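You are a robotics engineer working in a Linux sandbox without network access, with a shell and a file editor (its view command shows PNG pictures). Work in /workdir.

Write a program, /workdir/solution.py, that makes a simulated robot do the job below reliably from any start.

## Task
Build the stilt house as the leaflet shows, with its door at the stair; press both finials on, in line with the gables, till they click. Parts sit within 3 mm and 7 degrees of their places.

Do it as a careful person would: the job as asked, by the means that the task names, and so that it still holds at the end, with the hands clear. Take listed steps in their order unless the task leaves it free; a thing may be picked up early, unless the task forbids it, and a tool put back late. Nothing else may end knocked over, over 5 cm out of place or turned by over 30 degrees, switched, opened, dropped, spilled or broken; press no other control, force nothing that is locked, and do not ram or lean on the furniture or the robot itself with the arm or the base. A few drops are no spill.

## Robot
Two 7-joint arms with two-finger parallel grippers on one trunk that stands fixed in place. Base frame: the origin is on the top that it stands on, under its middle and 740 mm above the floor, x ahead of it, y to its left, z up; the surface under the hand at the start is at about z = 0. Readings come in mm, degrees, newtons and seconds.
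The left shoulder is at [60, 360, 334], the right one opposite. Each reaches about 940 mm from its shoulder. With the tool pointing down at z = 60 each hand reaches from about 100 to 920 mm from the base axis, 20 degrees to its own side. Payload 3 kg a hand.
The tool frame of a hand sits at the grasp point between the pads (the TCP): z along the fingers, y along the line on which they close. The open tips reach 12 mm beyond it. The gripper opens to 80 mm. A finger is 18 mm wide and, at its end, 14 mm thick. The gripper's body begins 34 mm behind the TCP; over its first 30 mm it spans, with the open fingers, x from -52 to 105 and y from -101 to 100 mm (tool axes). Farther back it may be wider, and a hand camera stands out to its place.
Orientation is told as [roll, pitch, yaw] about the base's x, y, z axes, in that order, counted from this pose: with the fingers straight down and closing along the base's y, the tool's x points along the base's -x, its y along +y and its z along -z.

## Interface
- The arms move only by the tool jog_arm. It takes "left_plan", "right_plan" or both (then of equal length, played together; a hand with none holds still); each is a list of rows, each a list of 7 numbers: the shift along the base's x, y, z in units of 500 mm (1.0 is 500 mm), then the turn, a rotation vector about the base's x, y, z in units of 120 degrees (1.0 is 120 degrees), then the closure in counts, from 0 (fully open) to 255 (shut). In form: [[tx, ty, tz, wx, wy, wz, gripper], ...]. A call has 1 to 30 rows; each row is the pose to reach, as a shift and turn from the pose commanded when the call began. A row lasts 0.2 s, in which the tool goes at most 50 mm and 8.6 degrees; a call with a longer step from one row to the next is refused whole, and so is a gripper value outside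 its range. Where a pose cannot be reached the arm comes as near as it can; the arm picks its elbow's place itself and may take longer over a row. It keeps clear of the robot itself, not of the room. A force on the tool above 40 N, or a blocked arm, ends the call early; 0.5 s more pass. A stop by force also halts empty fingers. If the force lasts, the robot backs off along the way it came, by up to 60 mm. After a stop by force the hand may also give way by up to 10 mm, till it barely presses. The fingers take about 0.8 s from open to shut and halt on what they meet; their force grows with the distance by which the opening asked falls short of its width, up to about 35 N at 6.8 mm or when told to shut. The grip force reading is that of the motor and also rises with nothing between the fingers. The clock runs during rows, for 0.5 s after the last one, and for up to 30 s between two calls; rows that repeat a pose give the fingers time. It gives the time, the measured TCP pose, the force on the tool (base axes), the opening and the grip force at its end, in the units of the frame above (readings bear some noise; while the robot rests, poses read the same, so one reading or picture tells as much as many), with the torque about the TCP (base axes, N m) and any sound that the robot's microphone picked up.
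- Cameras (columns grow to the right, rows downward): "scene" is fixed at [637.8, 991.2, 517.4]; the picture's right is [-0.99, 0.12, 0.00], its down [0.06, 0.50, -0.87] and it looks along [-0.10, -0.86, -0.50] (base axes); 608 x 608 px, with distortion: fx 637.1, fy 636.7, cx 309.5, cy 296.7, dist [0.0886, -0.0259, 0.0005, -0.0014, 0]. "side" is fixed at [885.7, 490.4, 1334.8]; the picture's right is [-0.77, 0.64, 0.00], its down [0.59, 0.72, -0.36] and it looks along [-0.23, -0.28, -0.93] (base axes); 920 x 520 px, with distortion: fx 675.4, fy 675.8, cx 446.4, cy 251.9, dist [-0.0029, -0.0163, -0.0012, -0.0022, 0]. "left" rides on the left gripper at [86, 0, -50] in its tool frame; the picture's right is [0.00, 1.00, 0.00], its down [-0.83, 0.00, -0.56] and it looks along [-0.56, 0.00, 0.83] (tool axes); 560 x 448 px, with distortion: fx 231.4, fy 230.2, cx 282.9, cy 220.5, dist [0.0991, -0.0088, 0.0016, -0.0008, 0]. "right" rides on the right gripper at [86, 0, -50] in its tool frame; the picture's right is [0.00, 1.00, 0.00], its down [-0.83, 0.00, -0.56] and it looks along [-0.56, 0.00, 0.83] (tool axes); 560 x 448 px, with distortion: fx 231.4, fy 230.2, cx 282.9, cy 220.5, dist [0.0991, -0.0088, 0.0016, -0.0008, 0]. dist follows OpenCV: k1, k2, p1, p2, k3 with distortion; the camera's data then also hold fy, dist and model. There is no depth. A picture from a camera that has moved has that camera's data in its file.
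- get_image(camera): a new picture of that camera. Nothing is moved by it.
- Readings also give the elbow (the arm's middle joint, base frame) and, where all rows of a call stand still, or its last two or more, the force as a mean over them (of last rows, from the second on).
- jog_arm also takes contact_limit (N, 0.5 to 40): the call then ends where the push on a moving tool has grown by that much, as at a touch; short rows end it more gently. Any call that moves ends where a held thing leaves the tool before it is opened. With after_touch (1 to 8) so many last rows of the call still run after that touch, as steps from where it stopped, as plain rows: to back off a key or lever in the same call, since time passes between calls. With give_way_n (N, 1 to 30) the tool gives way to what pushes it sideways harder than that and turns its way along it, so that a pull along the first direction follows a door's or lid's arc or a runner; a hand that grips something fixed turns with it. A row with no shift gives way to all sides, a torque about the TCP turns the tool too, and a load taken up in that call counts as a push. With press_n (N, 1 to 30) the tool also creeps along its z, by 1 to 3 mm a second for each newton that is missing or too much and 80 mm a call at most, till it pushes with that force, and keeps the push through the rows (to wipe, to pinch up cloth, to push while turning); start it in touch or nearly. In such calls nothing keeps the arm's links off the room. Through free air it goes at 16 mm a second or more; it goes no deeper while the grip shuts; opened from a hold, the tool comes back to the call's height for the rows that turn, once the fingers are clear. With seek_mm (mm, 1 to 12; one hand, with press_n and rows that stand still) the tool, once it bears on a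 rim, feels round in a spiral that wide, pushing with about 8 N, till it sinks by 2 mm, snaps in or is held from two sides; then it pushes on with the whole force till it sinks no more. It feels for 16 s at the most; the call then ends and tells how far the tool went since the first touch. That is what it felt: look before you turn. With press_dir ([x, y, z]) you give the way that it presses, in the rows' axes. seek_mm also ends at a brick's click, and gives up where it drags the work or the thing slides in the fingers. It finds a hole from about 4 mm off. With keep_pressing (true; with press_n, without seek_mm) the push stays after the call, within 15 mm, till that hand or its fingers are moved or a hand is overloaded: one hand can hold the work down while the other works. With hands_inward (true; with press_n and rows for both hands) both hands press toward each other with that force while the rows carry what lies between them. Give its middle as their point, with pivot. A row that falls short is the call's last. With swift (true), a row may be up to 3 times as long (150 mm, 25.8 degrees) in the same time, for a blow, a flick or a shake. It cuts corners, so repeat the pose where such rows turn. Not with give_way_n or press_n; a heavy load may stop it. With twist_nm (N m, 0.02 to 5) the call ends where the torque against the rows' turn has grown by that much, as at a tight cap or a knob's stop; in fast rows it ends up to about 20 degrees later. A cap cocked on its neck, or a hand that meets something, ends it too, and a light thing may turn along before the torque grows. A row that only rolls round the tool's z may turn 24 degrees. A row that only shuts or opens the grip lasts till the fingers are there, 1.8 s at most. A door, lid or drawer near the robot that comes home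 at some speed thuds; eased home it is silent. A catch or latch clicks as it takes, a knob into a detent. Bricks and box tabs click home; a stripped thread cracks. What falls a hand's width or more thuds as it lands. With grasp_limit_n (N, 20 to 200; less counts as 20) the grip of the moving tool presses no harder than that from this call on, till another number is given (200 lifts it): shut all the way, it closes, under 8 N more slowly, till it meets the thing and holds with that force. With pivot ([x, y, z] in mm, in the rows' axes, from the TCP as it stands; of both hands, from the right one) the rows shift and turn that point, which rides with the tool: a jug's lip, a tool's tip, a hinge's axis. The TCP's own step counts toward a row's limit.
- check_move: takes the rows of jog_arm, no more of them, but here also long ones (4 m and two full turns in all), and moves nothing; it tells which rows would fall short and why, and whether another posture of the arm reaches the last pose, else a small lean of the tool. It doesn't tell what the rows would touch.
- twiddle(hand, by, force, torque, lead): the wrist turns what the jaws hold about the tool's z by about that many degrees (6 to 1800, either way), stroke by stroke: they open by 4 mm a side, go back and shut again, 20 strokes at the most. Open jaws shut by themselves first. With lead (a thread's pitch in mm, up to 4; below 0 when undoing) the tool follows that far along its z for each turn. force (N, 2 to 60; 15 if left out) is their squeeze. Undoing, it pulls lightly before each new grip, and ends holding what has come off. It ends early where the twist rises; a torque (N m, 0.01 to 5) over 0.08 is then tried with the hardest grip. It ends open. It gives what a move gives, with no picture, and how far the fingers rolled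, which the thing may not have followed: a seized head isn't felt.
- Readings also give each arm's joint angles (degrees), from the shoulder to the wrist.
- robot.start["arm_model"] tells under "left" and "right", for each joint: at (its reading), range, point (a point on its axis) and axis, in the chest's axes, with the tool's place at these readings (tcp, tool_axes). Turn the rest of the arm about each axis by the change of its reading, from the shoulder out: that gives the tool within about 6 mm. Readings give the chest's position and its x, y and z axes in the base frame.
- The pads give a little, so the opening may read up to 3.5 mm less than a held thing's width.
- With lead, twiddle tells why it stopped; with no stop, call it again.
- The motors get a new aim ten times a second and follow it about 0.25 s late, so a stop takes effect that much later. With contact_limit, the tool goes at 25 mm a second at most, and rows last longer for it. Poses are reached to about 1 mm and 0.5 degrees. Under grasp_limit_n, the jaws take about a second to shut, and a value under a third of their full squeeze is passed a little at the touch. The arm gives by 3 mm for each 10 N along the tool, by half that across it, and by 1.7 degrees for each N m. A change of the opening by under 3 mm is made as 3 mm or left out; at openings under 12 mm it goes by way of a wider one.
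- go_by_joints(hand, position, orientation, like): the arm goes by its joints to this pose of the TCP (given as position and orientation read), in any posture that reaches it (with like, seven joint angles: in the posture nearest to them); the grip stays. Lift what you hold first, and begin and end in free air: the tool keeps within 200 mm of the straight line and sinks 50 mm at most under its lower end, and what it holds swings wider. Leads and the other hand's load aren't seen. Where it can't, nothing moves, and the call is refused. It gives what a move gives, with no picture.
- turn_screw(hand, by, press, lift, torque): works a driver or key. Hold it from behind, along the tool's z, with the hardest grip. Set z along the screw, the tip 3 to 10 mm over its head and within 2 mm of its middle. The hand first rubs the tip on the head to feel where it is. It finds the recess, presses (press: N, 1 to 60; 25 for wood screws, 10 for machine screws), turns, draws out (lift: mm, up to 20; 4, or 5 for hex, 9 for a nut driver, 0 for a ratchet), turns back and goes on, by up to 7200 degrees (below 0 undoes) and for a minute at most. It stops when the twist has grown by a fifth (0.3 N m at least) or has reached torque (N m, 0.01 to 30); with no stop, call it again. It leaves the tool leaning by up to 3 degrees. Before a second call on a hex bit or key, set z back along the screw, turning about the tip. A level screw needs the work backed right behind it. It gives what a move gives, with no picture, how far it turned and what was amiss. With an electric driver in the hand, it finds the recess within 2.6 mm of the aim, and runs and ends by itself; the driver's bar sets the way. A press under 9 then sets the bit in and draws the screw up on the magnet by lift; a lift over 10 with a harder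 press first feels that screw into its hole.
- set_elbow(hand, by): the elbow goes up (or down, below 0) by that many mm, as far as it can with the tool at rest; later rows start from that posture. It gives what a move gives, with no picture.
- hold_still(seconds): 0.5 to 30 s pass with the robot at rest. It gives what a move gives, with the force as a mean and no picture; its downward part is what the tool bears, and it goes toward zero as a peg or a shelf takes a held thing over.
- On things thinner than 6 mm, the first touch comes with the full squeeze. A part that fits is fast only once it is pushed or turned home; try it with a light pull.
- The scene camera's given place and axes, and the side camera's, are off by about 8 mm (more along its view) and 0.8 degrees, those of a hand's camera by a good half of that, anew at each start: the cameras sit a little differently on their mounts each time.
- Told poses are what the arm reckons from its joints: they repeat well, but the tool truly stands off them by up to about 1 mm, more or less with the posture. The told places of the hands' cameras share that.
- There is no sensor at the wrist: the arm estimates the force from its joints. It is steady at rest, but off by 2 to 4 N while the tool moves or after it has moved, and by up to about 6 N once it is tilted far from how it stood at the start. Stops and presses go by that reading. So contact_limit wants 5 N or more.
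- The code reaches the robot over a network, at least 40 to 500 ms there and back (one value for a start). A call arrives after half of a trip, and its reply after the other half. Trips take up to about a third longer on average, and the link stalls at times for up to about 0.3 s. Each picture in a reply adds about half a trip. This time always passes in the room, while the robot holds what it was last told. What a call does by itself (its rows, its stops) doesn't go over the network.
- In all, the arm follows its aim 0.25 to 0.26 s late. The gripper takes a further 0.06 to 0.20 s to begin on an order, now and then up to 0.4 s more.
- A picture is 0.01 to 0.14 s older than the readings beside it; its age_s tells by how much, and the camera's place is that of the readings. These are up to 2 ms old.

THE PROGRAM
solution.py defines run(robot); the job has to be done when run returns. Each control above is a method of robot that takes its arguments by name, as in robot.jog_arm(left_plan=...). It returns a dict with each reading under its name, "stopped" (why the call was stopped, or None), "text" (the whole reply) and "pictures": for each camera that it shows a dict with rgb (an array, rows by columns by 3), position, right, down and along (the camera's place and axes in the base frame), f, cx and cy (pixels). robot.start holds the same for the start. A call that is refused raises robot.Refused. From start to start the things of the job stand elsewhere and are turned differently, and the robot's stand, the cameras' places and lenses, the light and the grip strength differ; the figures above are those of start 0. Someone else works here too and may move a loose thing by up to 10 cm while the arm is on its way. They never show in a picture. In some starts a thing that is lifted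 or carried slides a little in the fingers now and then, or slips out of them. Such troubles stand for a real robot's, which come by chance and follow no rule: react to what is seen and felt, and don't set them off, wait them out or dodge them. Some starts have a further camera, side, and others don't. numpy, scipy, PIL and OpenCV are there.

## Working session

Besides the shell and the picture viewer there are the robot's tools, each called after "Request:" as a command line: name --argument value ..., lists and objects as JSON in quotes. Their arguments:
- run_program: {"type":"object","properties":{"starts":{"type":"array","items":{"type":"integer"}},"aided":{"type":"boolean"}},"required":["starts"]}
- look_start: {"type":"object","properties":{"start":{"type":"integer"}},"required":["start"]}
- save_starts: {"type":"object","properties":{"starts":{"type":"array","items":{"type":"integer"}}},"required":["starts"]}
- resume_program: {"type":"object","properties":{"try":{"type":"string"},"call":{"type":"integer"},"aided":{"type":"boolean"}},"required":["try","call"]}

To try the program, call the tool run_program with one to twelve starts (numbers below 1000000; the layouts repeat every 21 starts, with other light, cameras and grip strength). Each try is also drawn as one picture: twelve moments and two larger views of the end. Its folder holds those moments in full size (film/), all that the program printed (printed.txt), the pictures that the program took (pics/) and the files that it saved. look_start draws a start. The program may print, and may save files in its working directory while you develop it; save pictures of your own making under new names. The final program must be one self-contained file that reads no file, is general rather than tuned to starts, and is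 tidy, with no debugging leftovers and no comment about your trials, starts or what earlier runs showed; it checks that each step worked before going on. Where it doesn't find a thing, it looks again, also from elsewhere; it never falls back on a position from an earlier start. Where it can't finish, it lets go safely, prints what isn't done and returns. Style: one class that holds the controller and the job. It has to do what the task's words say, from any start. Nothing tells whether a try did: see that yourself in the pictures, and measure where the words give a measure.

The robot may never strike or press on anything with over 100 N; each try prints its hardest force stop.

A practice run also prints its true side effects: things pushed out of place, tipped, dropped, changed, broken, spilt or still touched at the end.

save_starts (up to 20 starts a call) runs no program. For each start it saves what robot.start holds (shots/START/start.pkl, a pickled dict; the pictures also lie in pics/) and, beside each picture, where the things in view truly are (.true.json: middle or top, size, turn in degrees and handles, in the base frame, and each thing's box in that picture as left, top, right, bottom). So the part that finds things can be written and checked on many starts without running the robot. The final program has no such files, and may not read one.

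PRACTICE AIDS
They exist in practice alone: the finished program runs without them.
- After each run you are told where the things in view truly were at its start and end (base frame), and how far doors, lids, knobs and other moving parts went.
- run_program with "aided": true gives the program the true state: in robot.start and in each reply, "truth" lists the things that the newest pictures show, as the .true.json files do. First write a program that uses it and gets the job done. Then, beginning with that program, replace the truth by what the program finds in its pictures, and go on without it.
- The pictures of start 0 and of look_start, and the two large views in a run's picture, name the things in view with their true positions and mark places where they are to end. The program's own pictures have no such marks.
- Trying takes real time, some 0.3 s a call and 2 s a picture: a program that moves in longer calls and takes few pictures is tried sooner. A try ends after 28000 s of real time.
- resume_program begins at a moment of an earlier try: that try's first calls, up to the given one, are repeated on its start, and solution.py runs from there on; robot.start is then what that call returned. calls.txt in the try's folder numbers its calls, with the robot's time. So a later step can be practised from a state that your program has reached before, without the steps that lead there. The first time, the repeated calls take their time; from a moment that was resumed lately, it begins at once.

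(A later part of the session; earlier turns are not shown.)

```bash
cd /workdir; cat src/p4_motion.py; cat dev/harness.py dev/logs.py dev/t5.py dev/calls.py dev/build.sh; ls runs | tail -15
```

```text
    # ------------------------------------------------------------------ moving

    def rows(self, arm, poses):
        """The rows that lead a tool from where it stands through these poses."""
        return [[*(shift / 500).tolist(), *(turn / 120).tolist(), arm.closure]
                for shift, turn in (self.difference(arm.tool, pose) for pose in poses)]

    def line(self, start, end, step=ROW_SHIFT):
        """Poses a row apart on the straight way between two poses."""
        shift, turn = self.difference(start, end)
        count = int(max(norm(shift) / step, norm(turn) / self.ROW_TURN)) + 1
        return [self.moved(start, shift * k / count, turn * k / count) for k in range(1, count + 1)]

    def note_move(self, reply):
        """Takes in the reply to a move. Tells whether the move went to its end."""
        self.note_readings(reply)
        self.clicked |= any(sound in str(reply.get("heard")) for sound in ("snap", "click"))
        for arm in self.arms.values():
            if arm.load and arm.opening < arm.width - 3.5:
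                self.lose(arm.load, "has left the fingers")
        return not reply["stopped"] and "out of reach" not in reply["text"]

    def jog(self, arm, poses, **options):
        """Leads a tool through poses. Tells whether it went to their end without a stop."""
        for first in range(0, len(poses), 20):
            plan = {f"{arm.name}_plan": self.rows(arm, poses[first:first + 20])}
            if not self.note_move(self.robot.jog_arm(**plan, **options)):
                return False
        return True

    def change_posture(self, arm, joints):
        """Brings an arm into another posture, with its tool where it is."""
        turn = Rotation.from_matrix((arm.told @ self.TOOL_DOWN)[:3, :3])
        try:
            return self.note_move(self.robot.go_by_joints(
                hand=arm.name, position=arm.told[:3, 3].tolist(),
                orientation=turn.as_euler("xyz", degrees=True).tolist(), like=joints.tolist()))
        except self.robot.Refused:
            arm.vain.append(arm.tool)
            return False

    def glide(self, arm, goal, step=ROW_SHIFT, **options):
        return self.jog(arm, self.line(arm.tool, goal, step), **options)

    def set_opening(self, arm, opening):
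        arm.closure = int(round(255 * (1 - min(opening, self.FULL_OPENING) / self.FULL_OPENING)))
        self.jog(arm, [arm.tool])

    def arc(self, arm, start, end, twist):
        """Poses a row apart on a way round the shoulder, turning about the vertical by twist."""
        centre = arm.points[0, :2]
        near, far = (complex(*(pose[:2, 3] - centre)) for pose in (start, end))
        sweep = np.angle(far / near)
        _, swing = self.difference(start, self.moved(end, turn=(0, 0, -twist)))
        rise = end[2, 3] - start[2, 3]
        length = norm([abs(far) - abs(near), sweep * max(abs(near), abs(far)), rise])
        count = int(max(length / self.ROW_SHIFT, norm([twist, norm(swing)]) / self.ROW_TURN)) + 1
        poses = []
        for share in np.arange(1, count + 1) / count:
            place = near * np.exp(1j * sweep * share) * (1 + (abs(far / near) - 1) * share) - near
            poses.append(self.moved(self.moved(start, turn=swing * share),
                                    (place.real, place.imag, rise * share), (0, 0, twist * share)))
        return poses

    def view_pose(self, target, distance, heading, dip):
        """The tool pose from which the camera looks at a point along a heading, dipping by dip."""
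        tool = self.spun(heading) @ self.pose(turn=(0, dip - 56, 0)) @ self.TOOL_DOWN
        camera = np.array([86, 0, -50]) + distance * np.array([-0.56, 0, 0.83])
        return self.moved(tool, np.asarray(target) - tool[:3, :3] @ camera)



# ================= dev harness =================
import pickle, time, os, sys, traceback
np.set_printoptions(precision=1, suppress=True, linewidth=200)
_print = print; _log = []
def print(*a, loud=False, **k):
    if not _log: _log.append(open('log.txt', 'w'))
    _print(*a, file=_log[0], flush=True, **k)
    if loud or str(a[0]).startswith(('Trying', 'Not done', 'FAIL', 'END', 'MISHAPS')): _print(*a, **k)
class Rec:
    fuse = None
    def jog_arm(s, **kw):
        """test only: lets a load go after it has been carried some way"""
        key = s.fuse and s.fuse[0] + '_plan'
        if key in kw and kw[key][0][6] == 255 and len(kw) == 1:
            rows = np.array(kw[key]); way = np.cumsum(norm(np.diff(rows[:, :3] * 500, axis=0, prepend=np.zeros((1, 3))), axis=1))
            if way[-1] < s.fuse[1]: s.fuse[1] -= way[-1]
            else:
                k = int(np.argmax(way >= s.fuse[1])); rows = kw[key][:k + 2]; c = max(0, int(255 * (1 - (s.fuse[2] + 14) / 80))); s.fuse = None
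                rows = [r[:6] + [c if i >= k else 255] for i, r in enumerate(rows)]; jog = s.__getattr__('jog_arm')
                jog(**{key: rows + rows[-1:] * 3}); rep = jog(**{key: [[0] * 6 + [255]]})
                print('DROP injected at call', s.n, np.round(rep[key[:-4] + 'position']))
                return dict(rep, stopped='the held thing left the tool')
        return s.__getattr__('jog_arm')(**kw)
    def __init__(s, robot): s.r = robot; s.start = robot.start; s.n = 0; s.f = open('replay.pkl', 'wb'); s.last = None; s.dump('start', {}, robot.start); s.Refused = robot.Refused; s.clock = 0
    def dump(s, name, kw, rep):
        rep = dict(rep); rep['pictures'] = {k: dict(p, rgb=cv2.imencode('.png', p['rgb'])[1]) for k, p in (rep.get('pictures') or {}).items()}
        pickle.dump((name, kw, rep), s.f); s.f.flush()
    def __getattr__(s, name):
        def call(**kw):
            try: rep = getattr(s.r, name)(**kw)
            except s.Refused as e: print(f'   [{s.n}] REFUSED {name} {str(e)[:100]}'); raise
            s.n += 1; s.dump(name, kw, rep); s.last = rep; s.clock = rep.get('clock', s.clock)
            if name != 'get_image':
                extra = [l for l in rep['text'].split('\n') if 'sound' in l or 'heard' in l or 'out of reach' in l]
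                if rep.get('stopped') or extra: print(f'   [{s.n}] {name} stopped={str(rep.get("stopped"))[:150]}', *[e[:150] for e in extra])
            return rep
        return call
B = StiltHouseBuilder
def wrap(name, after=None, before=None):
    if not hasattr(B, name): return
    f = getattr(B, name)
    def g(s, *a, **k):
        c = before(s, *a, **k) if before else None
        r = f(s, *a, **k)
        if after: after(s, r, c, *a, **k)
        return r
    setattr(B, name, g)
def dd(s, a, b): return '%s %s' % s.difference(a, b)
def _merit(s, r, c, *a, **k): s.m = r
wrap('merit', _merit)
exec(open('/workdir/dev/logs.py').read())
def plain(t): return dict(vars(t), shape=None, seat=getattr(t.seat, 'number', t.seat))
def index(s, t): return ([i for i, x in enumerate(s.things) if x is t] + [t and plain(t)])[0]
def state(s, full=False):
    arms = {h: dict(vars(a), view=None, load=index(s, a.load), sightings=a.sightings[:10] if full else []) for h, a in s.arms.items()}
    return dict(things=[plain(t) for t in s.things], missing=[plain(t) for t in s.missing], table=s.table, arms=arms, start={k: v for k, v in s.start0.items() if k != 'pictures'} if full else None)
def checkpoint(s, tag): pickle.dump(state(s, True), open(f'cp_{tag}.pkl', 'wb'))
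def snapshot(s, tag, views, subjects):
    if not isinstance(s.robot, Rec): return
    st = state(s); st['views'] = [dict(vars(v), arm=v.arm.name, image=None, maps=None, tints=None, relief=None) for v in views]; st['subjects'] = [index(s, t) for t in subjects]; st['call'] = s.robot.n
    pickle.dump(('snap', tag, st), s.robot.f)
def _look(s, r, c, *a): r.call = s.robot.n
wrap('look', _look)
def caller():
    f = sys._getframe()
    while f.f_code.co_name in ('caller', '<lambda>', 'g', '<genexpr>', '<listcomp>'): f = f.f_back
    return f.f_code.co_name
wrap('merit', lambda s, r, c, t, views: caller() != 'find' and snapshot(s, caller(), views, [t]))
wrap('fit', before=lambda s, views, groups, *a, **k: caller() != 'find' and snapshot(s, 'pre ' + caller(), views, groups[0][0] if groups else []))
def restore(robot, path):
    st = pickle.load(open(path, 'rb')); live = robot.start; robot.start = st['start']; s = B(robot); s.start0 = st['start']
    for h, a in s.arms.items(): vars(a).update(st['arms'][h])
    s.things = [Record(**dict({'astray': False, **t}, shape=s.shapes[t['kind']])) for t in st['things']]; s.board = s.of_kind('board')[0]; s.table = st.get('table'); s.missing = [Record(**dict(t, shape=s.shapes[t['kind']])) for t in st.get('missing', [])]
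    for a in s.arms.values(): a.load = s.things[a.load] if isinstance(a.load, int) else None
    s.note_readings(robot.hold_still(seconds=0.5))
    for a in s.arms.values(): s.look(a)
    return s
_seats = B.make_seats
def seats(s):
    L = _seats(s)
    for k, x in enumerate(L): x.number = k
    for t in s.things:
        if isinstance(t.seat, int): t.seat = L[t.seat]
    return L[:globals().get('LIMIT', 99)]
B.make_seats = seats
def run(robot):
    robot = Rec(robot) if 'replaying' not in vars(type(robot)) else robot; t0 = time.time()
    if globals().get('RESUME'):
        s = restore(robot, RESUME); s.take_stock = lambda: None
    else:
        s = B(robot); s.start0 = robot.start
    globals()['S'] = s
    try: (globals().get('MAIN') or B.run)(s)
    except Exception as e: print('FAIL', e if type(e) is RuntimeError else traceback.format_exc()[-900:])
    checkpoint(s, robot.n)
    print(f'END clock {robot.clock:.0f} cpu {time.process_time():.0f} real {time.time() - t0:.0f} calls {robot.n}')
    print('MISHAPS', [(x.kind, x.mishaps) for x in s.seats if x.mishaps], 'OPEN', [x.kind for x in s.open_seats()])
def _fill(s, seat, *a, **k): checkpoint(s, f'{s.robot.n}'); print(f'== {seat.kind} {seat.number} @call {s.robot.n} t={s.robot.clock:.0f}')
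wrap('work_on', before=_fill)
def _find(s, r, c, kind, views, rests, near=None, level=True):
    print(f'{kind[:6]} {r[1]:.2f}', r[0] and s.middle(r[0]).round().astype(int), end='; ') if not near else print(f'   find level={level} {r[1]:.2f}', r[0] and (s.middle(r[0]).round(), r[0].pose[:3, 2].round(2).tolist()))
wrap('find', _find)
wrap('take_stock', lambda s, r, c: print('\neyes', *[dd(s, np.eye(4), a.eye) for a in s.arms.values()]))
wrap('search_about', lambda s, r, *a, **k: setattr(s, 'm', r))
wrap('approach', before=lambda s, r: print(' plan', f'{r.arm.name} c{r.cost:.0f} w{r.grasp.width} lean {s.lean(r.pick.low.tool,(0,0,-1)):.0f}/{s.lean(r.place.low.tool,(0,0,-1)):.0f} open {r.pick.low.opening:.0f}/{r.place.low.opening:.0f}'))
wrap('confirm', lambda s, r, c, t, *a: print(f' [{s.robot.n}] confirm m{s.m:.2f}', dd(s, c, t.pose)), lambda s, t, *a: t.pose)
def _load(s, r, c, arm, views, base=None):
    m = s.m; s.merit(arm.load, views); print(f' [{s.robot.n}] load m{m:.2f}/{s.m:.2f} s{r[1]:.0f}', dd(s, c[0], arm.grasp), 'base', base and dd(s, c[1], base.pose), 'vis', [int(s.visible_edges(v, arm.load, s.things)[3].sum()) for v in views])
wrap('measure_load', _load, lambda s, arm, views, base=None: (arm.grasp, base and base.pose))
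wrap('lower', lambda s, r, c, arm, goal, *a: print(f' lower {r:.1f} F', arm.force, 'off', s.difference(goal, arm.tool @ arm.grasp)[0]))
wrap('rub_in', lambda s, r, c, arm, h, radius: print(f'  rub {radius} {h:.1f} -> {r:.1f}'))
wrap('put_down', lambda s, r, c, plan: print(' put down', plan.pose[:3, 3]))
wrap('check_seat', lambda s, r, c, arm, t: print(f' [{s.robot.n}] seat m{s.m:.2f}', dd(s, t.seat.base.pose @ t.seat.pose @ min(t.shape.twins, key=lambda w: abs(s.twist(t.seat.base.pose @ t.seat.pose @ w, t.pose))), t.pose)))
wrap('jog', lambda s, r, c, arm, poses, **k: k.get('press_n', 0) > 3 and print(f' press {k["press_n"]} F', arm.force, (arm.tool - c)[:3, 3], arm.opening, s.clicked), lambda s, arm, *a, **k: arm.tool)
def _miss(s, t): print(f' [{s.robot.n}] MISS {t.kind} by {sys._getframe(2).f_code.co_name} m{getattr(s, "m", 0):.2f} at', s.middle(t), 'held' if s.holder(t) else '')
wrap('miss', before=_miss)
wrap('find_missing', before=lambda s: s.missing and checkpoint(s, f'{s.robot.n}'))
wrap('best_place', lambda s, r, c, t, views, d: print(f'  [{s.robot.n}] best place {t.kind} m{r[1]:.2f} views {len(views)}', s.middle(r[0]), r[0].pose[:3, 2].round(2).tolist()))
wrap('inspect', before=lambda s: print(f'== inspect @call {s.robot.n} t={s.robot.clock:.0f}'))
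wrap('check_things', before=lambda s, things, views: print('  check', *[f'{t.kind[:4]} {s.merit(t, views):.2f}/{sum(s.visible_edges(v, t, s.things)[3].sum() for v in views):.0f}' for t in things]))

def _arm_drop(s, r, c, t, plan):
    if not isinstance(s.robot, Rec): return
    if not hasattr(s, 'dice'): s.dice = np.random.default_rng(int(abs(s.start0['left_position'][0]) * 10) + globals().get('SEED', 0)); s.dropped = []
    s.robot.fuse = None
    if plan.grasp.width != 4 and s.dice.random() < globals().get('DROPS', {}).get(t.kind, 0) and len(s.dropped) < globals().get('MOST', 99) and (t.kind not in s.dropped or globals().get('AGAIN')):
        s.dropped.append(t.kind); s.robot.fuse = [plan.arm.name, s.dice.uniform(30, 300), plan.grasp.width]
wrap('grip', _arm_drop)
wrap('measure_roof', lambda s, r, c, *a: print('  roof slip', s.of_kind('roof')[0].seat and s.roof_slip()))

wrap('hand_over', before=lambda s, p: print(f' [{s.robot.n}] hand over {p.first.arm.name} w{p.first.grasp.width:.0f} > w{p.second.grasp.width:.0f}'))
wrap('drag', before=lambda s, t, p: print(f' [{s.robot.n}] drag {t.kind} from', s.middle(t), 'by', (p.place.low.tool - p.pick.low.tool)[:3, 3]))
wrap('glide', lambda s, r, c, arm, *a, **k: k.get('press_n') and print('  stroke', r, arm.tool[:3, 3], arm.force))
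def go_on(s): s.things += s.missing; s.missing = []; B.run(s)
from rp import *
np.set_printoptions(precision=1,suppress=True)
for cp in sys.argv[1:]:
  b=from_cp('/workdir/runs/'+cp)
  b.things+=b.missing; b.missing=[]
  seat=b.open_seats()[0]; th=b.candidates(seat)[0]; t0=time.time()
  print(cp,th.kind,b.middle(th),b.holder(th) and 'held', len(b.presses(th)), time.time()-t0)
  p=b.plan_move(th,b.goals(seat)); print('direct',bool(p))
  if p or b.holder(th): continue
  p=b.plan_drag(th); print(time.time()-t0)
  if p: print(p.arm.name,p.pick.low.tool[:3,3],p.place.low.tool[:3,3],b.lean(p.pick.low.tool,(0,0,-1)),p.pick.rise,p.place.rise)
"""calls.py run lo hi: lists calls"""
from rp import *
run,R,SN=records(sys.argv[1])
for n in range(int(sys.argv[2]),int(sys.argv[3])+1):
    name,kw,rep=R[n]
    if name=='get_image': print(n,'img',kw['camera']); continue
    hs=[h for h in('left','right') if h+'_plan' in kw] or [kw.get('hand','left')]
    for h in hs:
        rows=kw.get(h+'_plan',[])
        print(n,name[:4],h[0],len(rows),{k:v for k,v in kw.items() if 'plan' not in k and k not in('position','orientation','like','hand')} or '','t%.0f'%rep['clock'],np.round(rep[h+'_position'],1),np.round(rep[h+'_orientation']),'F',np.round(rep[h+'_wrist_force'],1),'w%.1f'%rep[h+'_gripper_width'],'g%.0f'%rep[h+'_grip_force'],str(rep.get('stopped') or '')[:70],rep.get('heard') or '')
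#!/bin/bash
# build.sh final | dev ["extra python" | file]
cd /workdir
cat $(ls src/p*.py | LC_ALL=C sort) > solution.py
if [ "$1" != final ]; then cat dev/harness.py >> solution.py; if [ -f "$2" ]; then cat "$2" >> solution.py; else echo -e "$2" >> solution.py; fi; fi
python -c "import solution"
027_start119
027_start91
028_start105
029_start21
029_start22
029_start23
029_start24
029_start25
029_start26
029_start27
029_start28
029_start29
029_start30
029_start31
029_start32
```

```bash
cd /workdir; grep -n -E "MISS|Trying|DROP|drag|plan |stopped" runs/029_start24/log.txt | cut -c1-190 | tail -50
```

```text
159: [420] MISS door wall by lose m0.55 at [621.   91.5 154.7] held
160:Trying again: the door wall has left the fingers.
167: plan left c14 w5 lean 11/0 open 25/21
174: plan left c0 w5 lean 0/0 open 25/21
181: plan left c11 w5 lean 0/0 open 25/21
183:   [486] jog_arm stopped=None heard: thud
184:DROP injected at call 487 [483. -20. 310.]
185: [487] MISS gable by lose m0.51 at [483.2 -20.6 281.8] held
186:Trying again: the gable has left the fingers.
193: [499] drag gable from [591.5 -32.8  19.3] by [-15. -26.   0.]
194: plan right c0 w0 lean 0/0 open 0/0
196:   [507] jog_arm stopped=stopped in row 12 (right hand): the force on the tool changed by as much as was asked; the commanded pose now lies on the row's line, as far along as 
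199: [509] MISS gable by lose m0.77 at [577.8 -55.6  17.9] 
200:Trying again: the gable had to be drawn out.
206: [521] drag gable from [587.3 -40.1  19.5] by [-29.   -7.8   0. ]
207: plan right c0 w0 lean 0/0 open 0/0
209:   [527] jog_arm stopped=stopped in row 13 (right hand): the force on the tool changed by as much as was asked; the commanded pose now lies on the row's line, as far along as 
212: [529] MISS gable by lose m0.83 at [560.7 -47.7  17.4] 
213:Trying again: the gable had to be drawn out.
218: [542] drag gable from [566.8 -45.7  19.3] by [-26.  15.   0.]
219: plan right c0 w0 lean 0/0 open 0/0
221:   [548] jog_arm stopped=stopped in row 11 (right hand): the force on the tool changed by as much as was asked; the commanded pose now lies on the row's line, as far along as 
224: [550] MISS gable by lose m0.80 at [543.5 -31.1  18.2] 
225:Trying again: the gable had to be drawn out.
230: [565] drag gable from [550.6 -32.8  19.4] by [ 0. 30.  0.]
231: plan right c0 w0 lean 0/0 open 0/0
233:   [570] jog_arm stopped=stopped in row 11 (right hand): the force on the tool changed by as much as was asked; the commanded pose now lies on the row's line, as far along as 
236: [572] MISS gable by lose m0.83 at [550.8  -3.5  17.8] 
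237:Trying again: the gable had to be drawn out.
242: plan right c166 w36 lean 29/29 open 42/42
244: [594] MISS gable by lose m0.76 at [550.1  -4.   17.5] 
245:Trying again: the gable is not felt where it was seen.
250: plan right c172 w36 lean 23/23 open 42/42
252: [617] MISS gable by lose m0.81 at [550.7  -4.   17.5] 
253:Trying again: the gable is not felt where it was seen.
258: plan left c163 w36 lean 22/22 open 42/42
260:   [640] jog_arm stopped=stopped in row 3 (left hand): the held thing left the tool; the commanded pose is now the measured one
261: [640] MISS gable by lose m0.79 at [550.5   3.3  23.5] held
262:Trying again: the gable has left the fingers.
267: plan right c136 w36 lean 36/36 open 46/46
269: [666] MISS gable by lose m0.85 at [550.6  -5.3  17.7] 
270:Trying again: the gable is not felt where it was seen.
275: plan right c166 w36 lean 36/36 open 42/42
277: [689] MISS gable by lose m0.76 at [550.3  -5.5  17.5] 
278:Trying again: the gable is not felt where it was seen.
283: plan right c169 w36 lean 36/36 open 42/42
285: [712] MISS gable by lose m0.85 at [550.4  -5.4  17.5] 
286:Trying again: the gable is not felt where it was seen.
291: plan left c129 w36 lean 29/29 open 42/42
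293: [737] MISS gable by lose m0.80 at [550.8  -4.8  17.7] 
```

```bash
cd /workdir; grep -n -E "MISS|Trying|DROP|drag|stopped|Not done|==" runs/029_start27/log.txt | cut -c1-170 | tail -32; echo; grep -n -E "MISS|Trying|DROP|drag|stopped|Not done|==|stroke" runs/029_start29/log.txt | cut -c1-170 | tail -40
```

```text
17:== stilt 2 @call 80 t=151
22:   [100] jog_arm stopped=stopped in row 6 (right hand): the force on the tool changed by as much as was asked; the commanded pose now lies on the row's line, as far al
26:== stilt 3 @call 106 t=195
34:== floor 4 @call 135 t=241
41:== window wall 5 @call 157 t=276
44:   [170] jog_arm stopped=None heard: thud
45:DROP injected at call 171 [ 562. -106.  173.]
46: [171] MISS window wall by lose m0.60 at [578.2 -64.2 151.1] held
47:Trying again: the window wall has left the fingers.
52:== window wall 5 @call 185 t=330
57:   [202] jog_arm stopped=stopped in row 9 (right hand): the force on the tool changed by as much as was asked; the commanded pose now lies on the row's line, as far al
61:== door wall 6 @call 208 t=375
64:   [219] jog_arm stopped=None heard: thud
65:DROP injected at call 220 [578. -70. 240.]
66: [220] MISS door wall by lose m0.60 at [599.8 -31.6 219.3] held
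67:Trying again: the door wall has left the fingers.
73:== door wall 6 @call 232 t=424
84:== gable 7 @call 269 t=490
87:   [279] jog_arm stopped=None heard: thud
88:DROP injected at call 280 [580. -25. 242.]
89: [280] MISS gable by lose m0.50 at [578.4 -25.3 214.1] held
90:Trying again: the gable has left the fingers.
96:== gable 7 @call 297 t=548
103:== gable 8 @call 316 t=580
104: [316] MISS gable by lose m0.80 at [673.  -65.    9.6] 
105:Trying again: the gable cannot be gripped.
109:== gable 8 @call 330 t=607
110: [330] MISS gable by lose m0.74 at [673.1 -65.    9.6] 
111:Trying again: the gable cannot be gripped.
115:== gable 8 @call 344 t=637
116: [344] MISS gable by lose m0.80 at [673.1 -65.    9.6] 
117:Not done, since the gable cannot be gripped. Not in place: gable, jar, stair, roof, finial, finial.

23: [96] MISS stilt by lose m0.71 at [ 496.2 -246.7  155.5] held
24:Trying again: the stilt has left the fingers.
30:== stilt 2 @call 108 t=192
37:== stilt 3 @call 127 t=222
44:== floor 4 @call 149 t=255
51:== window wall 5 @call 176 t=298
54:   [189] jog_arm stopped=None heard: thud
55:DROP injected at call 190 [583. -84. 173.]
56: [190] MISS window wall by lose m0.52 at [594.1 -43.  151.5] held
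57:Trying again: the window wall has left the fingers.
63:== window wall 5 @call 203 t=348
74:== door wall 6 @call 239 t=413
77:   [249] jog_arm stopped=None heard: thud
78:DROP injected at call 250 [601. -79. 240.]
79: [250] MISS door wall by lose m0.50 at [610.4 -36.3 218.8] held
80:Trying again: the door wall has left the fingers.
86:== door wall 6 @call 267 t=470
87: [267] drag door wall from [682.1  43.   15.9] by [ -7.8 -29.    0. ]
90:   [276] jog_arm stopped=stopped in row 1 (left hand): the force on the tool changed by as much as was asked; the commanded pose now lies on the row's line, as far alo
92:  stroke True [694.9  -4.3  24.1] [0.9 0.9 3.1]
93: [278] MISS door wall by lose m0.89 at [674.9  15.8  14.7] 
94:Trying again: the door wall had to be drawn out.
98:== door wall 6 @call 294 t=533
99: [294] drag door wall from [679.1  24.2  14.5] by [  0. -30. -12.]
102:   [302] jog_arm stopped=stopped in row 1 (right hand): the force on the tool changed by as much as was asked; the commanded pose now lies on the row's line, as far a
104:  stroke True [678.1 -33.8  23.3] [0.9 4.3 2.5]
105: [304] MISS door wall by lose m0.90 at [678.1  -5.5  11. ] 
106:Trying again: the door wall had to be drawn out.
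110:== door wall 6 @call 322 t=596
111: [322] drag door wall from [679.6   2.8  13.2] by [ -7.8 -29.    0. ]
114:   [331] jog_arm stopped=stopped in row 20 (right hand): the force on the tool changed by as much as was asked; the commanded pose now lies on the row's line, as far 
116:  stroke True [692.9 -45.1  17.2] [1.1 3.9 2.6]
117: [333] MISS door wall by lose m0.88 at [672.8 -25.    6.7] 
118:Trying again: the door wall had to be drawn out.
124:== door wall 6 @call 348 t=653
125: [348] MISS door wall by lose m0.79 at [678.1 -14.6   3.3] 
126:Trying again: the door wall cannot be gripped.
130:== door wall 6 @call 362 t=680
131: [362] MISS door wall by lose m0.76 at [678.1 -14.5   3. ] 
132:Not done, since the door wall cannot be gripped. Not in place: door wall, gable, gable, jar, stair, roof, finial, finial.
```

```bash
cd /workdir/dev; python calls.py 029_start24 588 596; python calls.py 029_start24 634 641; python calls.py 029_start24 660 667; cat sn.py pics.py; cat rp.py
```

```text
588 jog_ r 13  t1074 [483.6  18.  212.9] [-20. -22.  -0.] F [ 0.  -1.3 -3. ] w42.4 g0  
589 img right
590 jog_ r 1  t1075 [482.6  19.1 212.6] [-21. -21.   0.] F [-0.2 -1.4 -1.9] w42.4 g0  
591 jog_ r 20 {'contact_limit': 9} t1083 [492.7   8.2  26.5] [-20. -21.  -0.] F [-2.5  0.6 -1. ] w42.4 g0  
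592 jog_ r 1  t1085 [492.8   7.8  26.1] [-20. -21.  -0.] F [-2.4  0.5 -1.2] w0.0 g28  
593 jog_ r 1  t1086 [492.8   7.8  26. ] [-20. -21.  -0.] F [-2.4  0.5 -1.2] w42.8 g0  
594 jog_ r 14  t1089 [482.2  19.  212.6] [-20. -21.  -0.] F [-3.6 -0.8 -3. ] w42.8 g0  
595 jog_ r 6  t1091 [512.7  -2.3 222.4] [-0.  9.  0.] F [-0.2 -0.9 -0.6] w42.8 g0  
596 img right
634 jog_ r 13  t1170 [ 479.3 -438.   320.5] [ 0. -0. -0.] F [-0.5 -1.1 -2.4] w42.8 g0  
635 jog_ l 13  t1173 [489.6  17.7 214.7] [-19. -11.  -2.] F [ 2.6  3.  -0.9] w41.6 g0  
636 img left
637 jog_ l 1  t1174 [490.5  18.9 213.6] [-19. -11.  -2.] F [ 1.8  0.8 -0.4] w41.6 g0  
638 jog_ l 20 {'contact_limit': 9} t1182 [494.4   9.9  26.1] [-19. -11.  -2.] F [1.  0.3 1.9] w41.6 g0  
639 jog_ l 1  t1184 [494.4  10.   26. ] [-19. -11.  -2.] F [1.1 0.1 1.9] w34.8 g41  
640 jog_ l 14  t1185 [493.5  12.4  33.1] [-19. -11.  -2.] F [ 0.5  0.2 -1.8] w0.0 g29 stopped in row 3 (left hand): the held thing left the tool; the comman 
641 jog_ l 5  t1186 [493.1  13.1 170.5] [-19. -11.  -2.] F [ 2.   0.4 -1.5] w0.0 g29  
660 jog_ r 2  t1224 [477.3   9.5 215.1] [  26.   26. -166.] F [-0.9 -0.8 -2.5] w45.6 g0  
661 img right
662 jog_ r 1  t1225 [476.9  10.  214.4] [  26.   26. -166.] F [-0.7 -0.8 -2.5] w45.6 g0  
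663 jog_ r 20 {'contact_limit': 9} t1233 [490.3  -1.6  29.2] [  26.   26. -166.] F [ 0.1 -1.7 -1.7] w45.6 g0  
664 jog_ r 1  t1235 [490.1  -1.3  29.1] [  26.   26. -166.] F [-0.3 -2.2 -1.2] w0.0 g29  
665 jog_ r 1  t1236 [490.1  -1.3  29.1] [  26.   26. -166.] F [-0.3 -2.2 -1.2] w45.6 g0  
666 jog_ r 13  t1239 [475.1   8.8 213.7] [  26.   26. -166.] F [-2.  -0.8 -1.7] w45.6 g0  
667 go_b r 0  t1241 [474.9   8.7 213.6] [  26.   26. -166.] F [-2.5 -1.9 -2.7] w45.6 g0  
"""sn.py run:call[:tag] ..: draws the last snapshot at these calls"""
from rp import *
def show(specs,out='/workdir/v/a.png',size=300,pad=20,cols=4):
    ims=[]; L=[]; cache={}
    for spec in specs:
        name,call,*tag=spec.split(':')
        if name not in cache: cache[name]=records(name)
        run,R,SN=cache[name]
        c=[s for s in SN if s[2]['call']==int(call) and not s[1].startswith('pre') and (not tag or s[1]==tag[0])]
        b,V,T=snap(R,c[-1]); b.things=b.without(b.things,T)+T
        for v in V[:3]:
            for d in (0,1): ims.append(draw(b,v,T,crop=T,size=size,pad=pad,dots=d)); L.append(f'{spec[-10:]} {b.merit(T[0],[v]):.2f}' if d else '')
    mosaic(ims,out,cols=cols,labels=L)
if __name__=='__main__': show(sys.argv[1:])
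"""pics.py run lo hi: mosaic of the pictures taken"""
from rp import *
run,R,SN=records(sys.argv[1]); ims=[];L=[]
for n in range(int(sys.argv[2]),min(len(R),int(sys.argv[3])+1)):
    name,kw,rep=R[n]
    if name=='get_image': ims.append(cv2.resize(decode(rep)['pictures'][kw['camera']]['rgb'],None,fx=.8,fy=.8,interpolation=cv2.INTER_AREA)); L.append(str(n))
mosaic(ims[:6],'/workdir/v/a.png',cols=3,labels=L[:6])
"""offline access to recorded tries"""
from off import *
def records(run):
    run=glob.glob(f'/workdir/runs/{run}*')[0] if not run.startswith('/') else run
    f=open(run+'/replay.pkl','rb'); R=[]; SN=[]
    while True:
        try: r=pickle.load(f)
        except Exception: break
        (SN if r[0]=='snap' else R).append(r)
    return run,R,SN
def decode(rep):
    rep=dict(rep); rep['pictures']={k:dict(p,rgb=cv2.imdecode(p['rgb'],1)) for k,p in rep['pictures'].items()}; return rep
def from_state(st,start):
    b=B(NS(start=start))
    b.things=[NS(**dict(t,shape=b.shapes[t['kind']])) for t in st['things']]; b.board=([t for t in b.things if t.kind=='board']+[None])[0]
    for h,a in b.arms.items():
        vars(a).update(st['arms'][h])
        if isinstance(a.load,int): a.load=b.things[a.load]
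    return b
def views_between(b,R,lo,hi):
    V={}
    for n in range(lo,hi+1):
        name,kw,rep=R[n]
        if name=='get_image': V[n]=b.make_view(b.arms[kw['camera']],decode(rep)['pictures'][kw['camera']])
        elif 'left_position' in rep: b.note_readings(rep)
    return V
def snap(R,sn):
    """sn: a snap record -> builder, views, subject things"""
    _,tag,st=sn; b=from_state(st,st.get('start') or START(R)); V=[]
    for d in st['views']:
        pic=decode(R[d['call']][2])['pictures'][d['arm']]
        V.append(NS(**dict(d,arm=b.arms[d['arm']],maps=None,focus=np.array([pic['f'],pic['fy']]),centre=np.array([pic['cx'],pic['cy']]),image=cv2.GaussianBlur(pic['rgb'].astype(np.float32),(0,0),0.5))))
    return b,V,[b.things[i] if isinstance(i,int) else NS(**dict(i,shape=b.shapes[i['kind']])) for i in st['subjects']]
def START(R):
    return R[0][2] if 'arm_model' in R[0][2] else pickle.load(open('/workdir/shots/0/start.pkl','rb'))
def from_cp(path):
    st=pickle.load(open(path,'rb')); start=dict(st['start']); b=from_state(st,start); b.robot.Refused=KeyError
    b.table=st['table']; b.missing=[NS(**dict(t,shape=b.shapes[t['kind']])) for t in st.get('missing',[])]
    pics=pickle.load(open('/workdir/shots/0/start.pkl','rb'))['pictures']
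    for h,a in b.arms.items():
        keep=dict(vars(a)); a.sightings=[]; a.told=a.tool=b.pose(START0[h+'_position'])@b.TOOL_DOWN; v=b.make_view(a,pics[h]); vars(a).update(keep); a.view=v
        if not hasattr(a,'vain'): a.vain=[]
    b.seats=b.make_seats()
    for t in b.things:
        if isinstance(t.seat,int): t.seat=b.seats[t.seat]
    b.make_seats=lambda:b.seats
    return b
START0=pickle.load(open('/workdir/shots/0/start.pkl','rb'))
```

```bash
cd /workdir/dev; python pics.py 029_start24 574 596; grep -n "truth\|true" ../runs/029_start24/*.txt | head; ls ../runs/029_start24 | head -30
```

```text
calls.txt
cp_111.pkl
cp_137.pkl
cp_146.pkl
cp_158.pkl
cp_167.pkl
cp_179.pkl
cp_198.pkl
cp_210.pkl
cp_225.pkl
cp_253.pkl
cp_281.pkl
cp_288.pkl
cp_303.pkl
cp_310.pkl
cp_338.pkl
cp_346.pkl
cp_367.pkl
cp_38.pkl
cp_407.pkl
cp_420.pkl
cp_432.pkl
cp_453.pkl
cp_476.pkl
cp_487.pkl
cp_499.pkl
cp_509.pkl
cp_521.pkl
cp_529.pkl
cp_542.pkl
```

View /workdir/v/a.png

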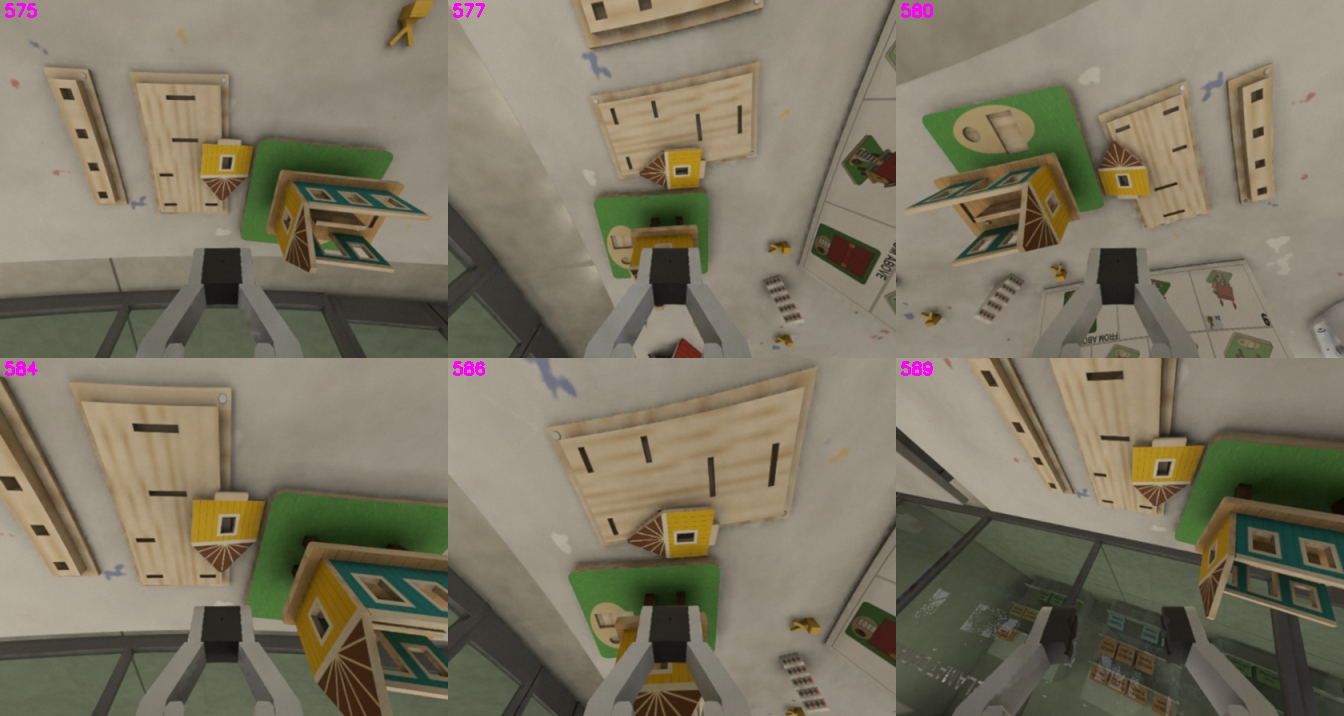

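```bash
cd /workdir/dev; python t5.py 029_start27/cp_330.pkl 029_start29/cp_362.pkl 2>&1 | tail; cat t6.py t7.py; python - <<'E'
from rp import *
ims=[];L=[]
for run,ns in (('029_start27',range(317,330)),('029_start29',range(349,362))):
    run,R,SN=records(run); k=0
    for n in ns:
        name,kw,rep=R[n]
        if name=='get_image' and k<3: k+=1; ims.append(cv2.resize(decode(rep)['pictures'][kw['camera']]['rgb'],None,fx=.8,fy=.8,interpolation=cv2.INTER_AREA)); L.append(str(n))
mosaic(ims[:6],'/workdir/v/a.png',cols=3,labels=L[:6])
E
```

```text
029_start27/cp_330.pkl gable [673.1 -65.    9.6] None 580 0.8981049060821533
direct False
2.049656629562378
029_start29/cp_362.pkl door wall [678.1 -14.5   3. ] None 256 0.5944819450378418
direct False
1.5681920051574707
from rp import *
np.set_printoptions(precision=1,suppress=True)
b=from_cp('/workdir/runs/'+sys.argv[1]); b.things+=b.missing; b.missing=[]
seat=b.open_seats()[0]; thing=b.candidates(seat)[0]
pm=b.plan_move
def f(t,g,*a,**k):
    r=pm(t,g,*a,**k); print(b.middle(t).round(), 'G' if r else '-', end='; '); return r
b.plan_move=f
list(b.slides(thing))
from rp import *
np.set_printoptions(precision=1,suppress=True)
b=from_cp('/workdir/runs/'+sys.argv[1]); b.things+=b.missing; b.missing=[]
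seat=b.open_seats()[0]; thing=b.candidates(seat)[0]; things=b.standing(thing)
P=b.presses(thing); G=list(b.slides(thing))[:3]
for arm,tool in P:
    grasp = NS(tool=inv(thing.pose) @ tool, width=0)
    o=[]
    for goal in G:
        shift = b.carry(goal, thing.shape.middle) - b.middle(thing)
        poses = b.line(tool, b.moved(tool, shift * (1, 1, 0)), 10) + [b.moved(tool, shift)]
        o.append((round(float(min(b.hand_gap(p,0,things,6) for p in poses)),1), bool(b.access(arm, thing, b.moved(thing.pose, shift), grasp, 0))))
    print(arm.name,tool[:3,3],round(b.twist(b.TOOL_DOWN,tool)),tool[:3,2],bool(b.access(arm,thing,thing.pose,grasp,0)),o)
```

View /workdir/v/a.png

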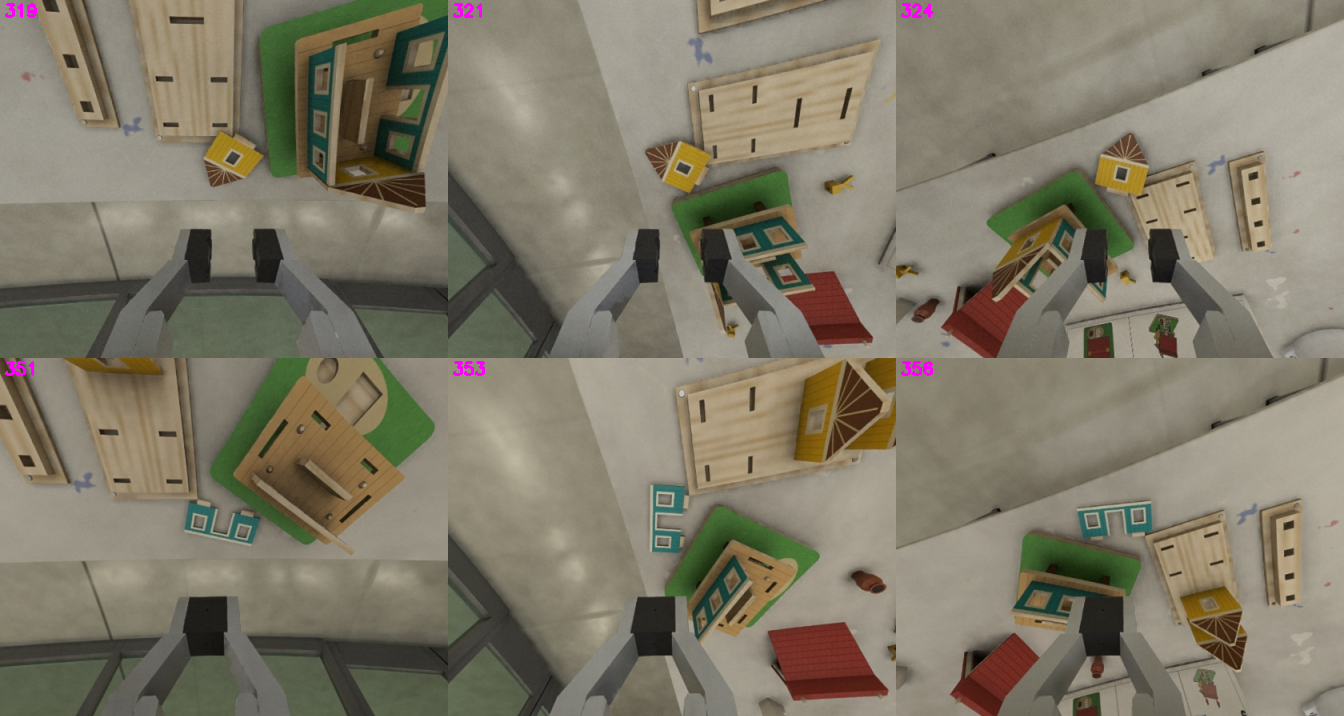

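```bash
cd /workdir; cat src/p7_room.py
```

```text
    # ------------------------------------------------------------------ keeping clear

    def standing(self, *left_out):
        """The things that no hand holds; a missing one is taken to be where it was last."""
        return self.without(self.things + self.missing,
                            [*left_out, *(arm.load for arm in self.arms.values())])

    @staticmethod
    def box_distances(boxes, points):
        """The distance of each column of points from the nearest of some boxes."""
        outside = np.maximum(boxes[:, 0, :, None] - points, points - boxes[:, 1, :, None])
        return np.sqrt((np.maximum(outside, 0) ** 2).sum(axis=1).min(axis=0))

    def box_gap(self, boxes, pose, things, most=25.0):
        """How far boxes in a pose's frame are from some things."""
        inverse = inv(pose)
        for thing in things:
            seen, doubt = inverse @ thing.pose, 3 if thing.kind == "leaflet" else 0
            middle = self.carry(seen, thing.shape.middle)
            reach = abs(seen[:3, :3]) @ thing.shape.half + most + doubt
            near = ((boxes[:, 0] < middle + reach) & (boxes[:, 1] > middle - reach)).all(axis=1)
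            if most > 0 and near.any():
                points = np.float32(seen[:3, :3]) @ thing.shape.cloud + np.float32(seen[:3, 3:])
                most = min(most, self.box_distances(np.float32(boxes[near]), points).min() - doubt)
        return most

    @staticmethod
    def least(boxes, pose, axis):
        """The least coordinate along one of the base's axes of boxes in a pose's frame."""
        row = pose[..., axis, :3]
        reach = row @ boxes.sum(axis=1).T - abs(row) @ (boxes[:, 1] - boxes[:, 0]).T
        return reach.min(axis=-1) / 2 + pose[..., axis, 3]

    def hand_gap(self, tool, opening, things, most=25.0):
        """How far a hand is from things, from the shoulders' columns and from what lies behind.

        The very tips of the fingers do not count: they may come down on what a flat part lies on.
        """
        boxes, feet = self.hand_boxes(opening), self.feet
        columns = self.box_distances(boxes, self.carry(inv(tool), feet[:, :3]).T) - feet[:, 3]
        boxes[:2, 1, 2] -= 2
        if self.least(boxes[:2], tool, 2) < 2:
            return 0
        gap = min(self.least(boxes[2:], tool, 2), self.least(boxes, tool, 0), columns.min())
        return self.box_gap(boxes, tool, things, min(gap, most))

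    def load_gap(self, shape, pose, things):
        """How far a carried part is from things and the table, less the way that it may slide."""
        box, slide = np.array([[shape.middle - shape.half, shape.middle + shape.half]]), min(0.4 * shape.radius, 20)
        return min(self.carry(pose, shape.corners)[:, 2].min(), self.box_gap(box, pose, things, 25 + slide)) - slide

    def link_gap(self, arm, things):
        """How far an arm's links are from the table and from things."""
        balls = self.link_balls(arm)
        gap = (balls[:, 2] - balls[:, 3]).min()
        for thing in things:
            reach = norm(balls[:, :3] - self.middle(thing), axis=1) - thing.shape.radius
            near = balls[reach - balls[:, 3] < 25]
            if len(near):
                points = self.carry(thing.pose, thing.shape.cloud.T[::3])
                gap = min(gap, (cdist(near[:, :3], points) - near[:, 3:]).min() - 5)
        return gap

    def gap_between(self, arm, other):
        first, second = self.arm_balls(arm), self.arm_balls(other)
        return (cdist(first[:, :3], second[:, :3]) - first[:, 3:] - second[:, 3]).min()

    def gap_to_things(self, arm, things):
        """How far an arm with its hand and load is from things."""
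        gaps = [self.hand_gap(arm.tool, arm.opening, things), self.link_gap(arm, things)]
        if arm.load:
            gaps.append(self.load_gap(arm.load.shape, arm.tool @ arm.grasp, things))
        return min(gaps)

    def gap(self, arm):
        """How far an arm with its hand and load is from all else."""
        return min(self.gap_to_things(arm, self.standing()), self.gap_between(arm, self.other(arm)))

    @staticmethod
    def leeway(arm, joints):
        """How far the joint nearest to a limit is from it."""
        return abs(arm.limits - joints[:, None]).min()

    def stance(self, arm, tool, **changes):
        """An arm as it would stand with its tool at a pose, or None if it does not reach it.

        An arm that holds a part may go a little farther than one that has yet to choose its grip.
        """
        shift, turn = self.difference(arm.tool, tool)
        near, grace = arm.load and norm(shift) < 120 and norm(turn) < 20, 2 * bool(arm.load)
        joints = self.solve(arm, tool, arm.joints, 15) if near else self.posture_for(arm, tool)
        if joints is None or self.leeway(arm, joints) < (2.5 if near else 5 - grace):
            return None
        strain = max(14 - abs(arm.limits[6] - joints[6]).min(), abs(joints[2]) - 40, abs(joints[4]) - 120)
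        return self.changed(arm, tool=tool, joints=joints, **changes) if near or strain < 2 * grace else None

    def following(self, arm, poses):
        """An arm as it would stand at each of these poses in turn, as far as it gets."""
        joints, least = arm.joints, min(2.3, self.leeway(arm, arm.joints))
        for pose in poses:
            joints = self.solve(arm, pose, joints)
            if joints is None or self.leeway(arm, joints) < least:
                return
            yield self.changed(arm, tool=pose, joints=joints)

    def follow(self, arm, poses):
        """An arm's stances at all these poses, or None if it falls short."""
        stances = list(self.following(arm, poses))
        return stances if len(stances) == len(poses) else None

    def porches(self, stance):
        """Poses by way of which a tool may come or go: straight above, or upright and well out."""
        tool, shoulder = stance.tool, stance.points[0, :2]
        out = tool[:2, 3] - shoulder
        place = (*(shoulder + self.unit(out) * np.clip(norm(out), 400, 600)), tool[2, 3])
        upright = self.pose(place, (0, 0, self.twist(self.TOOL_DOWN, tool))) @ self.TOOL_DOWN
        for height in (170, 240, 310, 390):
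            above, beside = (self.raised(pose, max(0, height - pose[2, 3])) for pose in (tool, upright))
            yield from ([above], [above, beside], [beside])

    def clear_run(self, start, poses, gap):
        """An arm's stances at these poses for as long as it stays clear by a measure."""
        slack = gap(start) - 1
        return list(itertools.takewhile(
            lambda each: gap(each) > min(self.TRAVEL_GAP - 3, slack + 0.2 * norm((each.tool - start.tool)[:2])),
            self.following(start, poses)))

    def leg(self, start, corners, gap):
        """Stances a row apart on a clear way through corners, resting at each; or None."""
        stances = [start]
        for corner in corners:
            last = stances[-1]
            if not np.allclose(last.tool, corner, atol=0.01):
                poses = self.arc(last, last.tool, corner, self.twist(last.tool, corner))
                way = self.clear_run(last, poses, gap)
                if len(way) < len(poses):
                    return None
                stances += way + way[-1:]
        return stances

    def may_swing(self, stance, joints):
        """Whether an arm has room to change into another posture with its tool where it is."""
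        count = int(abs(joints - stance.joints).max() / 8) + 2
        for passing in np.linspace(stance.joints, joints, count):
            tool = self.chain(stance, passing)[0]
            if (norm((tool - stance.tool)[:, 3]) > 120 or
                    self.gap(self.changed(stance, tool=tool, joints=passing)) < self.TRAVEL_GAP + 6):
                return False
        return stance.tool[2, 3] > 160 and all(norm((stance.tool - vain)[:, 3]) > 80 for vain in stance.vain[-4:])

    def crossing(self, leaving, coming):
        """The legs that join a way out to a way in, which is given from its end; or None.

        The arm's posture drifts as it goes. So the way between is followed from both its ends,
        and where they meet the arm changes from the one posture into the other.
        """
        here, there = leaving[-1], coming[-1]
        twist = self.twist(here.tool, there.tool)
        for turn in (twist, twist - 360 * np.sign(twist)):
            poses = [here.tool] + self.arc(here, here.tool, there.tool, turn)
            ahead = self.clear_run(here, poses, self.gap)
            behind = self.clear_run(there, poses[::-1], self.gap)
            shared = range(len(poses) - len(behind), len(ahead))
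            for k in sorted({shared[n * (len(shared) - 1) // 2] for n in range(3) if shared}):
                first = leaving + ahead[:k + 1]
                second = behind[:len(poses) - k][::-1] + coming[::-1]
                drift = abs(first[-1].joints - second[0].joints).max()
                if drift < min(14, self.leeway(there, coming[0].joints) - 2) and self.keeps_to(first[-1], second):
                    return [first + second[1:]]
                if drift < 150 and self.keeps_to(second[0], second) and self.may_swing(first[-1], second[0].joints):
                    return [first, second]
        return None

    def keeps_to(self, start, stances):
        """Whether an arm that follows the tool of these stances ends in about the last one's posture."""
        way = self.follow(start, [stance.tool for stance in stances])
        return way is not None and abs(way[-1].joints - stances[-1].joints).max() < 14

    def route(self, arm, goal):
        """A clear way to a stance, as legs of stances with a change of posture between; or None."""
        ends = (arm, self.changed(arm, tool=goal.tool, joints=goal.joints))
        if self.gap(ends[1]) < 8:
            return None
        porches = [[[]] + list(self.porches(end)) for end in ends]
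        way = functools.cache(lambda end, k: self.leg(ends[end], porches[end][k], self.gap))
        pairs = itertools.product(*(range(len(each)) for each in porches))
        pairs = sorted(pairs, key=lambda pair: max(pair) + 2 * abs(pair[0] - pair[1]))
        usable = ((way(0, out), way(1, back)) for out, back in pairs if way(0, out) and way(1, back))
        return next(filter(None, itertools.starmap(self.crossing, itertools.islice(usable, 25))), None)

    def try_travel(self, arm, goal):
        """Takes an arm to a stance if there is a clear way. Tells whether it got there."""
        legs = goal and self.route(arm, goal)
        return bool(legs) and all(
            (leg is legs[0] or self.change_posture(arm, leg[0].joints))
            and self.jog(arm, self.without_rest(arm, [each.tool for each in leg])) for leg in legs)

    @staticmethod
    def without_rest(arm, poses):
        """Poses without those at their start where the tool already is."""
        return list(itertools.dropwhile(lambda pose: np.allclose(pose, arm.tool, atol=0.01), poses))

    def park(self, arm):
        """Takes an arm up and out to its own side."""
        side = np.sign(arm.points[0, 1])
        return any(self.try_travel(arm, self.stance(arm, self.pose((x, side * y, 320)) @ self.TOOL_DOWN))
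                   for x, y in ((480, 440), (420, 540), (560, 380)))

    def travel(self, arm, goal):
        """Takes an arm to a stance, after sending the other arm aside if need be."""
        for aside in (None, self.other(arm), arm, self.other(arm)):
            if aside:
                self.park(aside)
            if self.try_travel(arm, goal):
                return
        arm.vain.append(goal.tool)
        raise RuntimeError(f"the {arm.name} hand finds no way")
```

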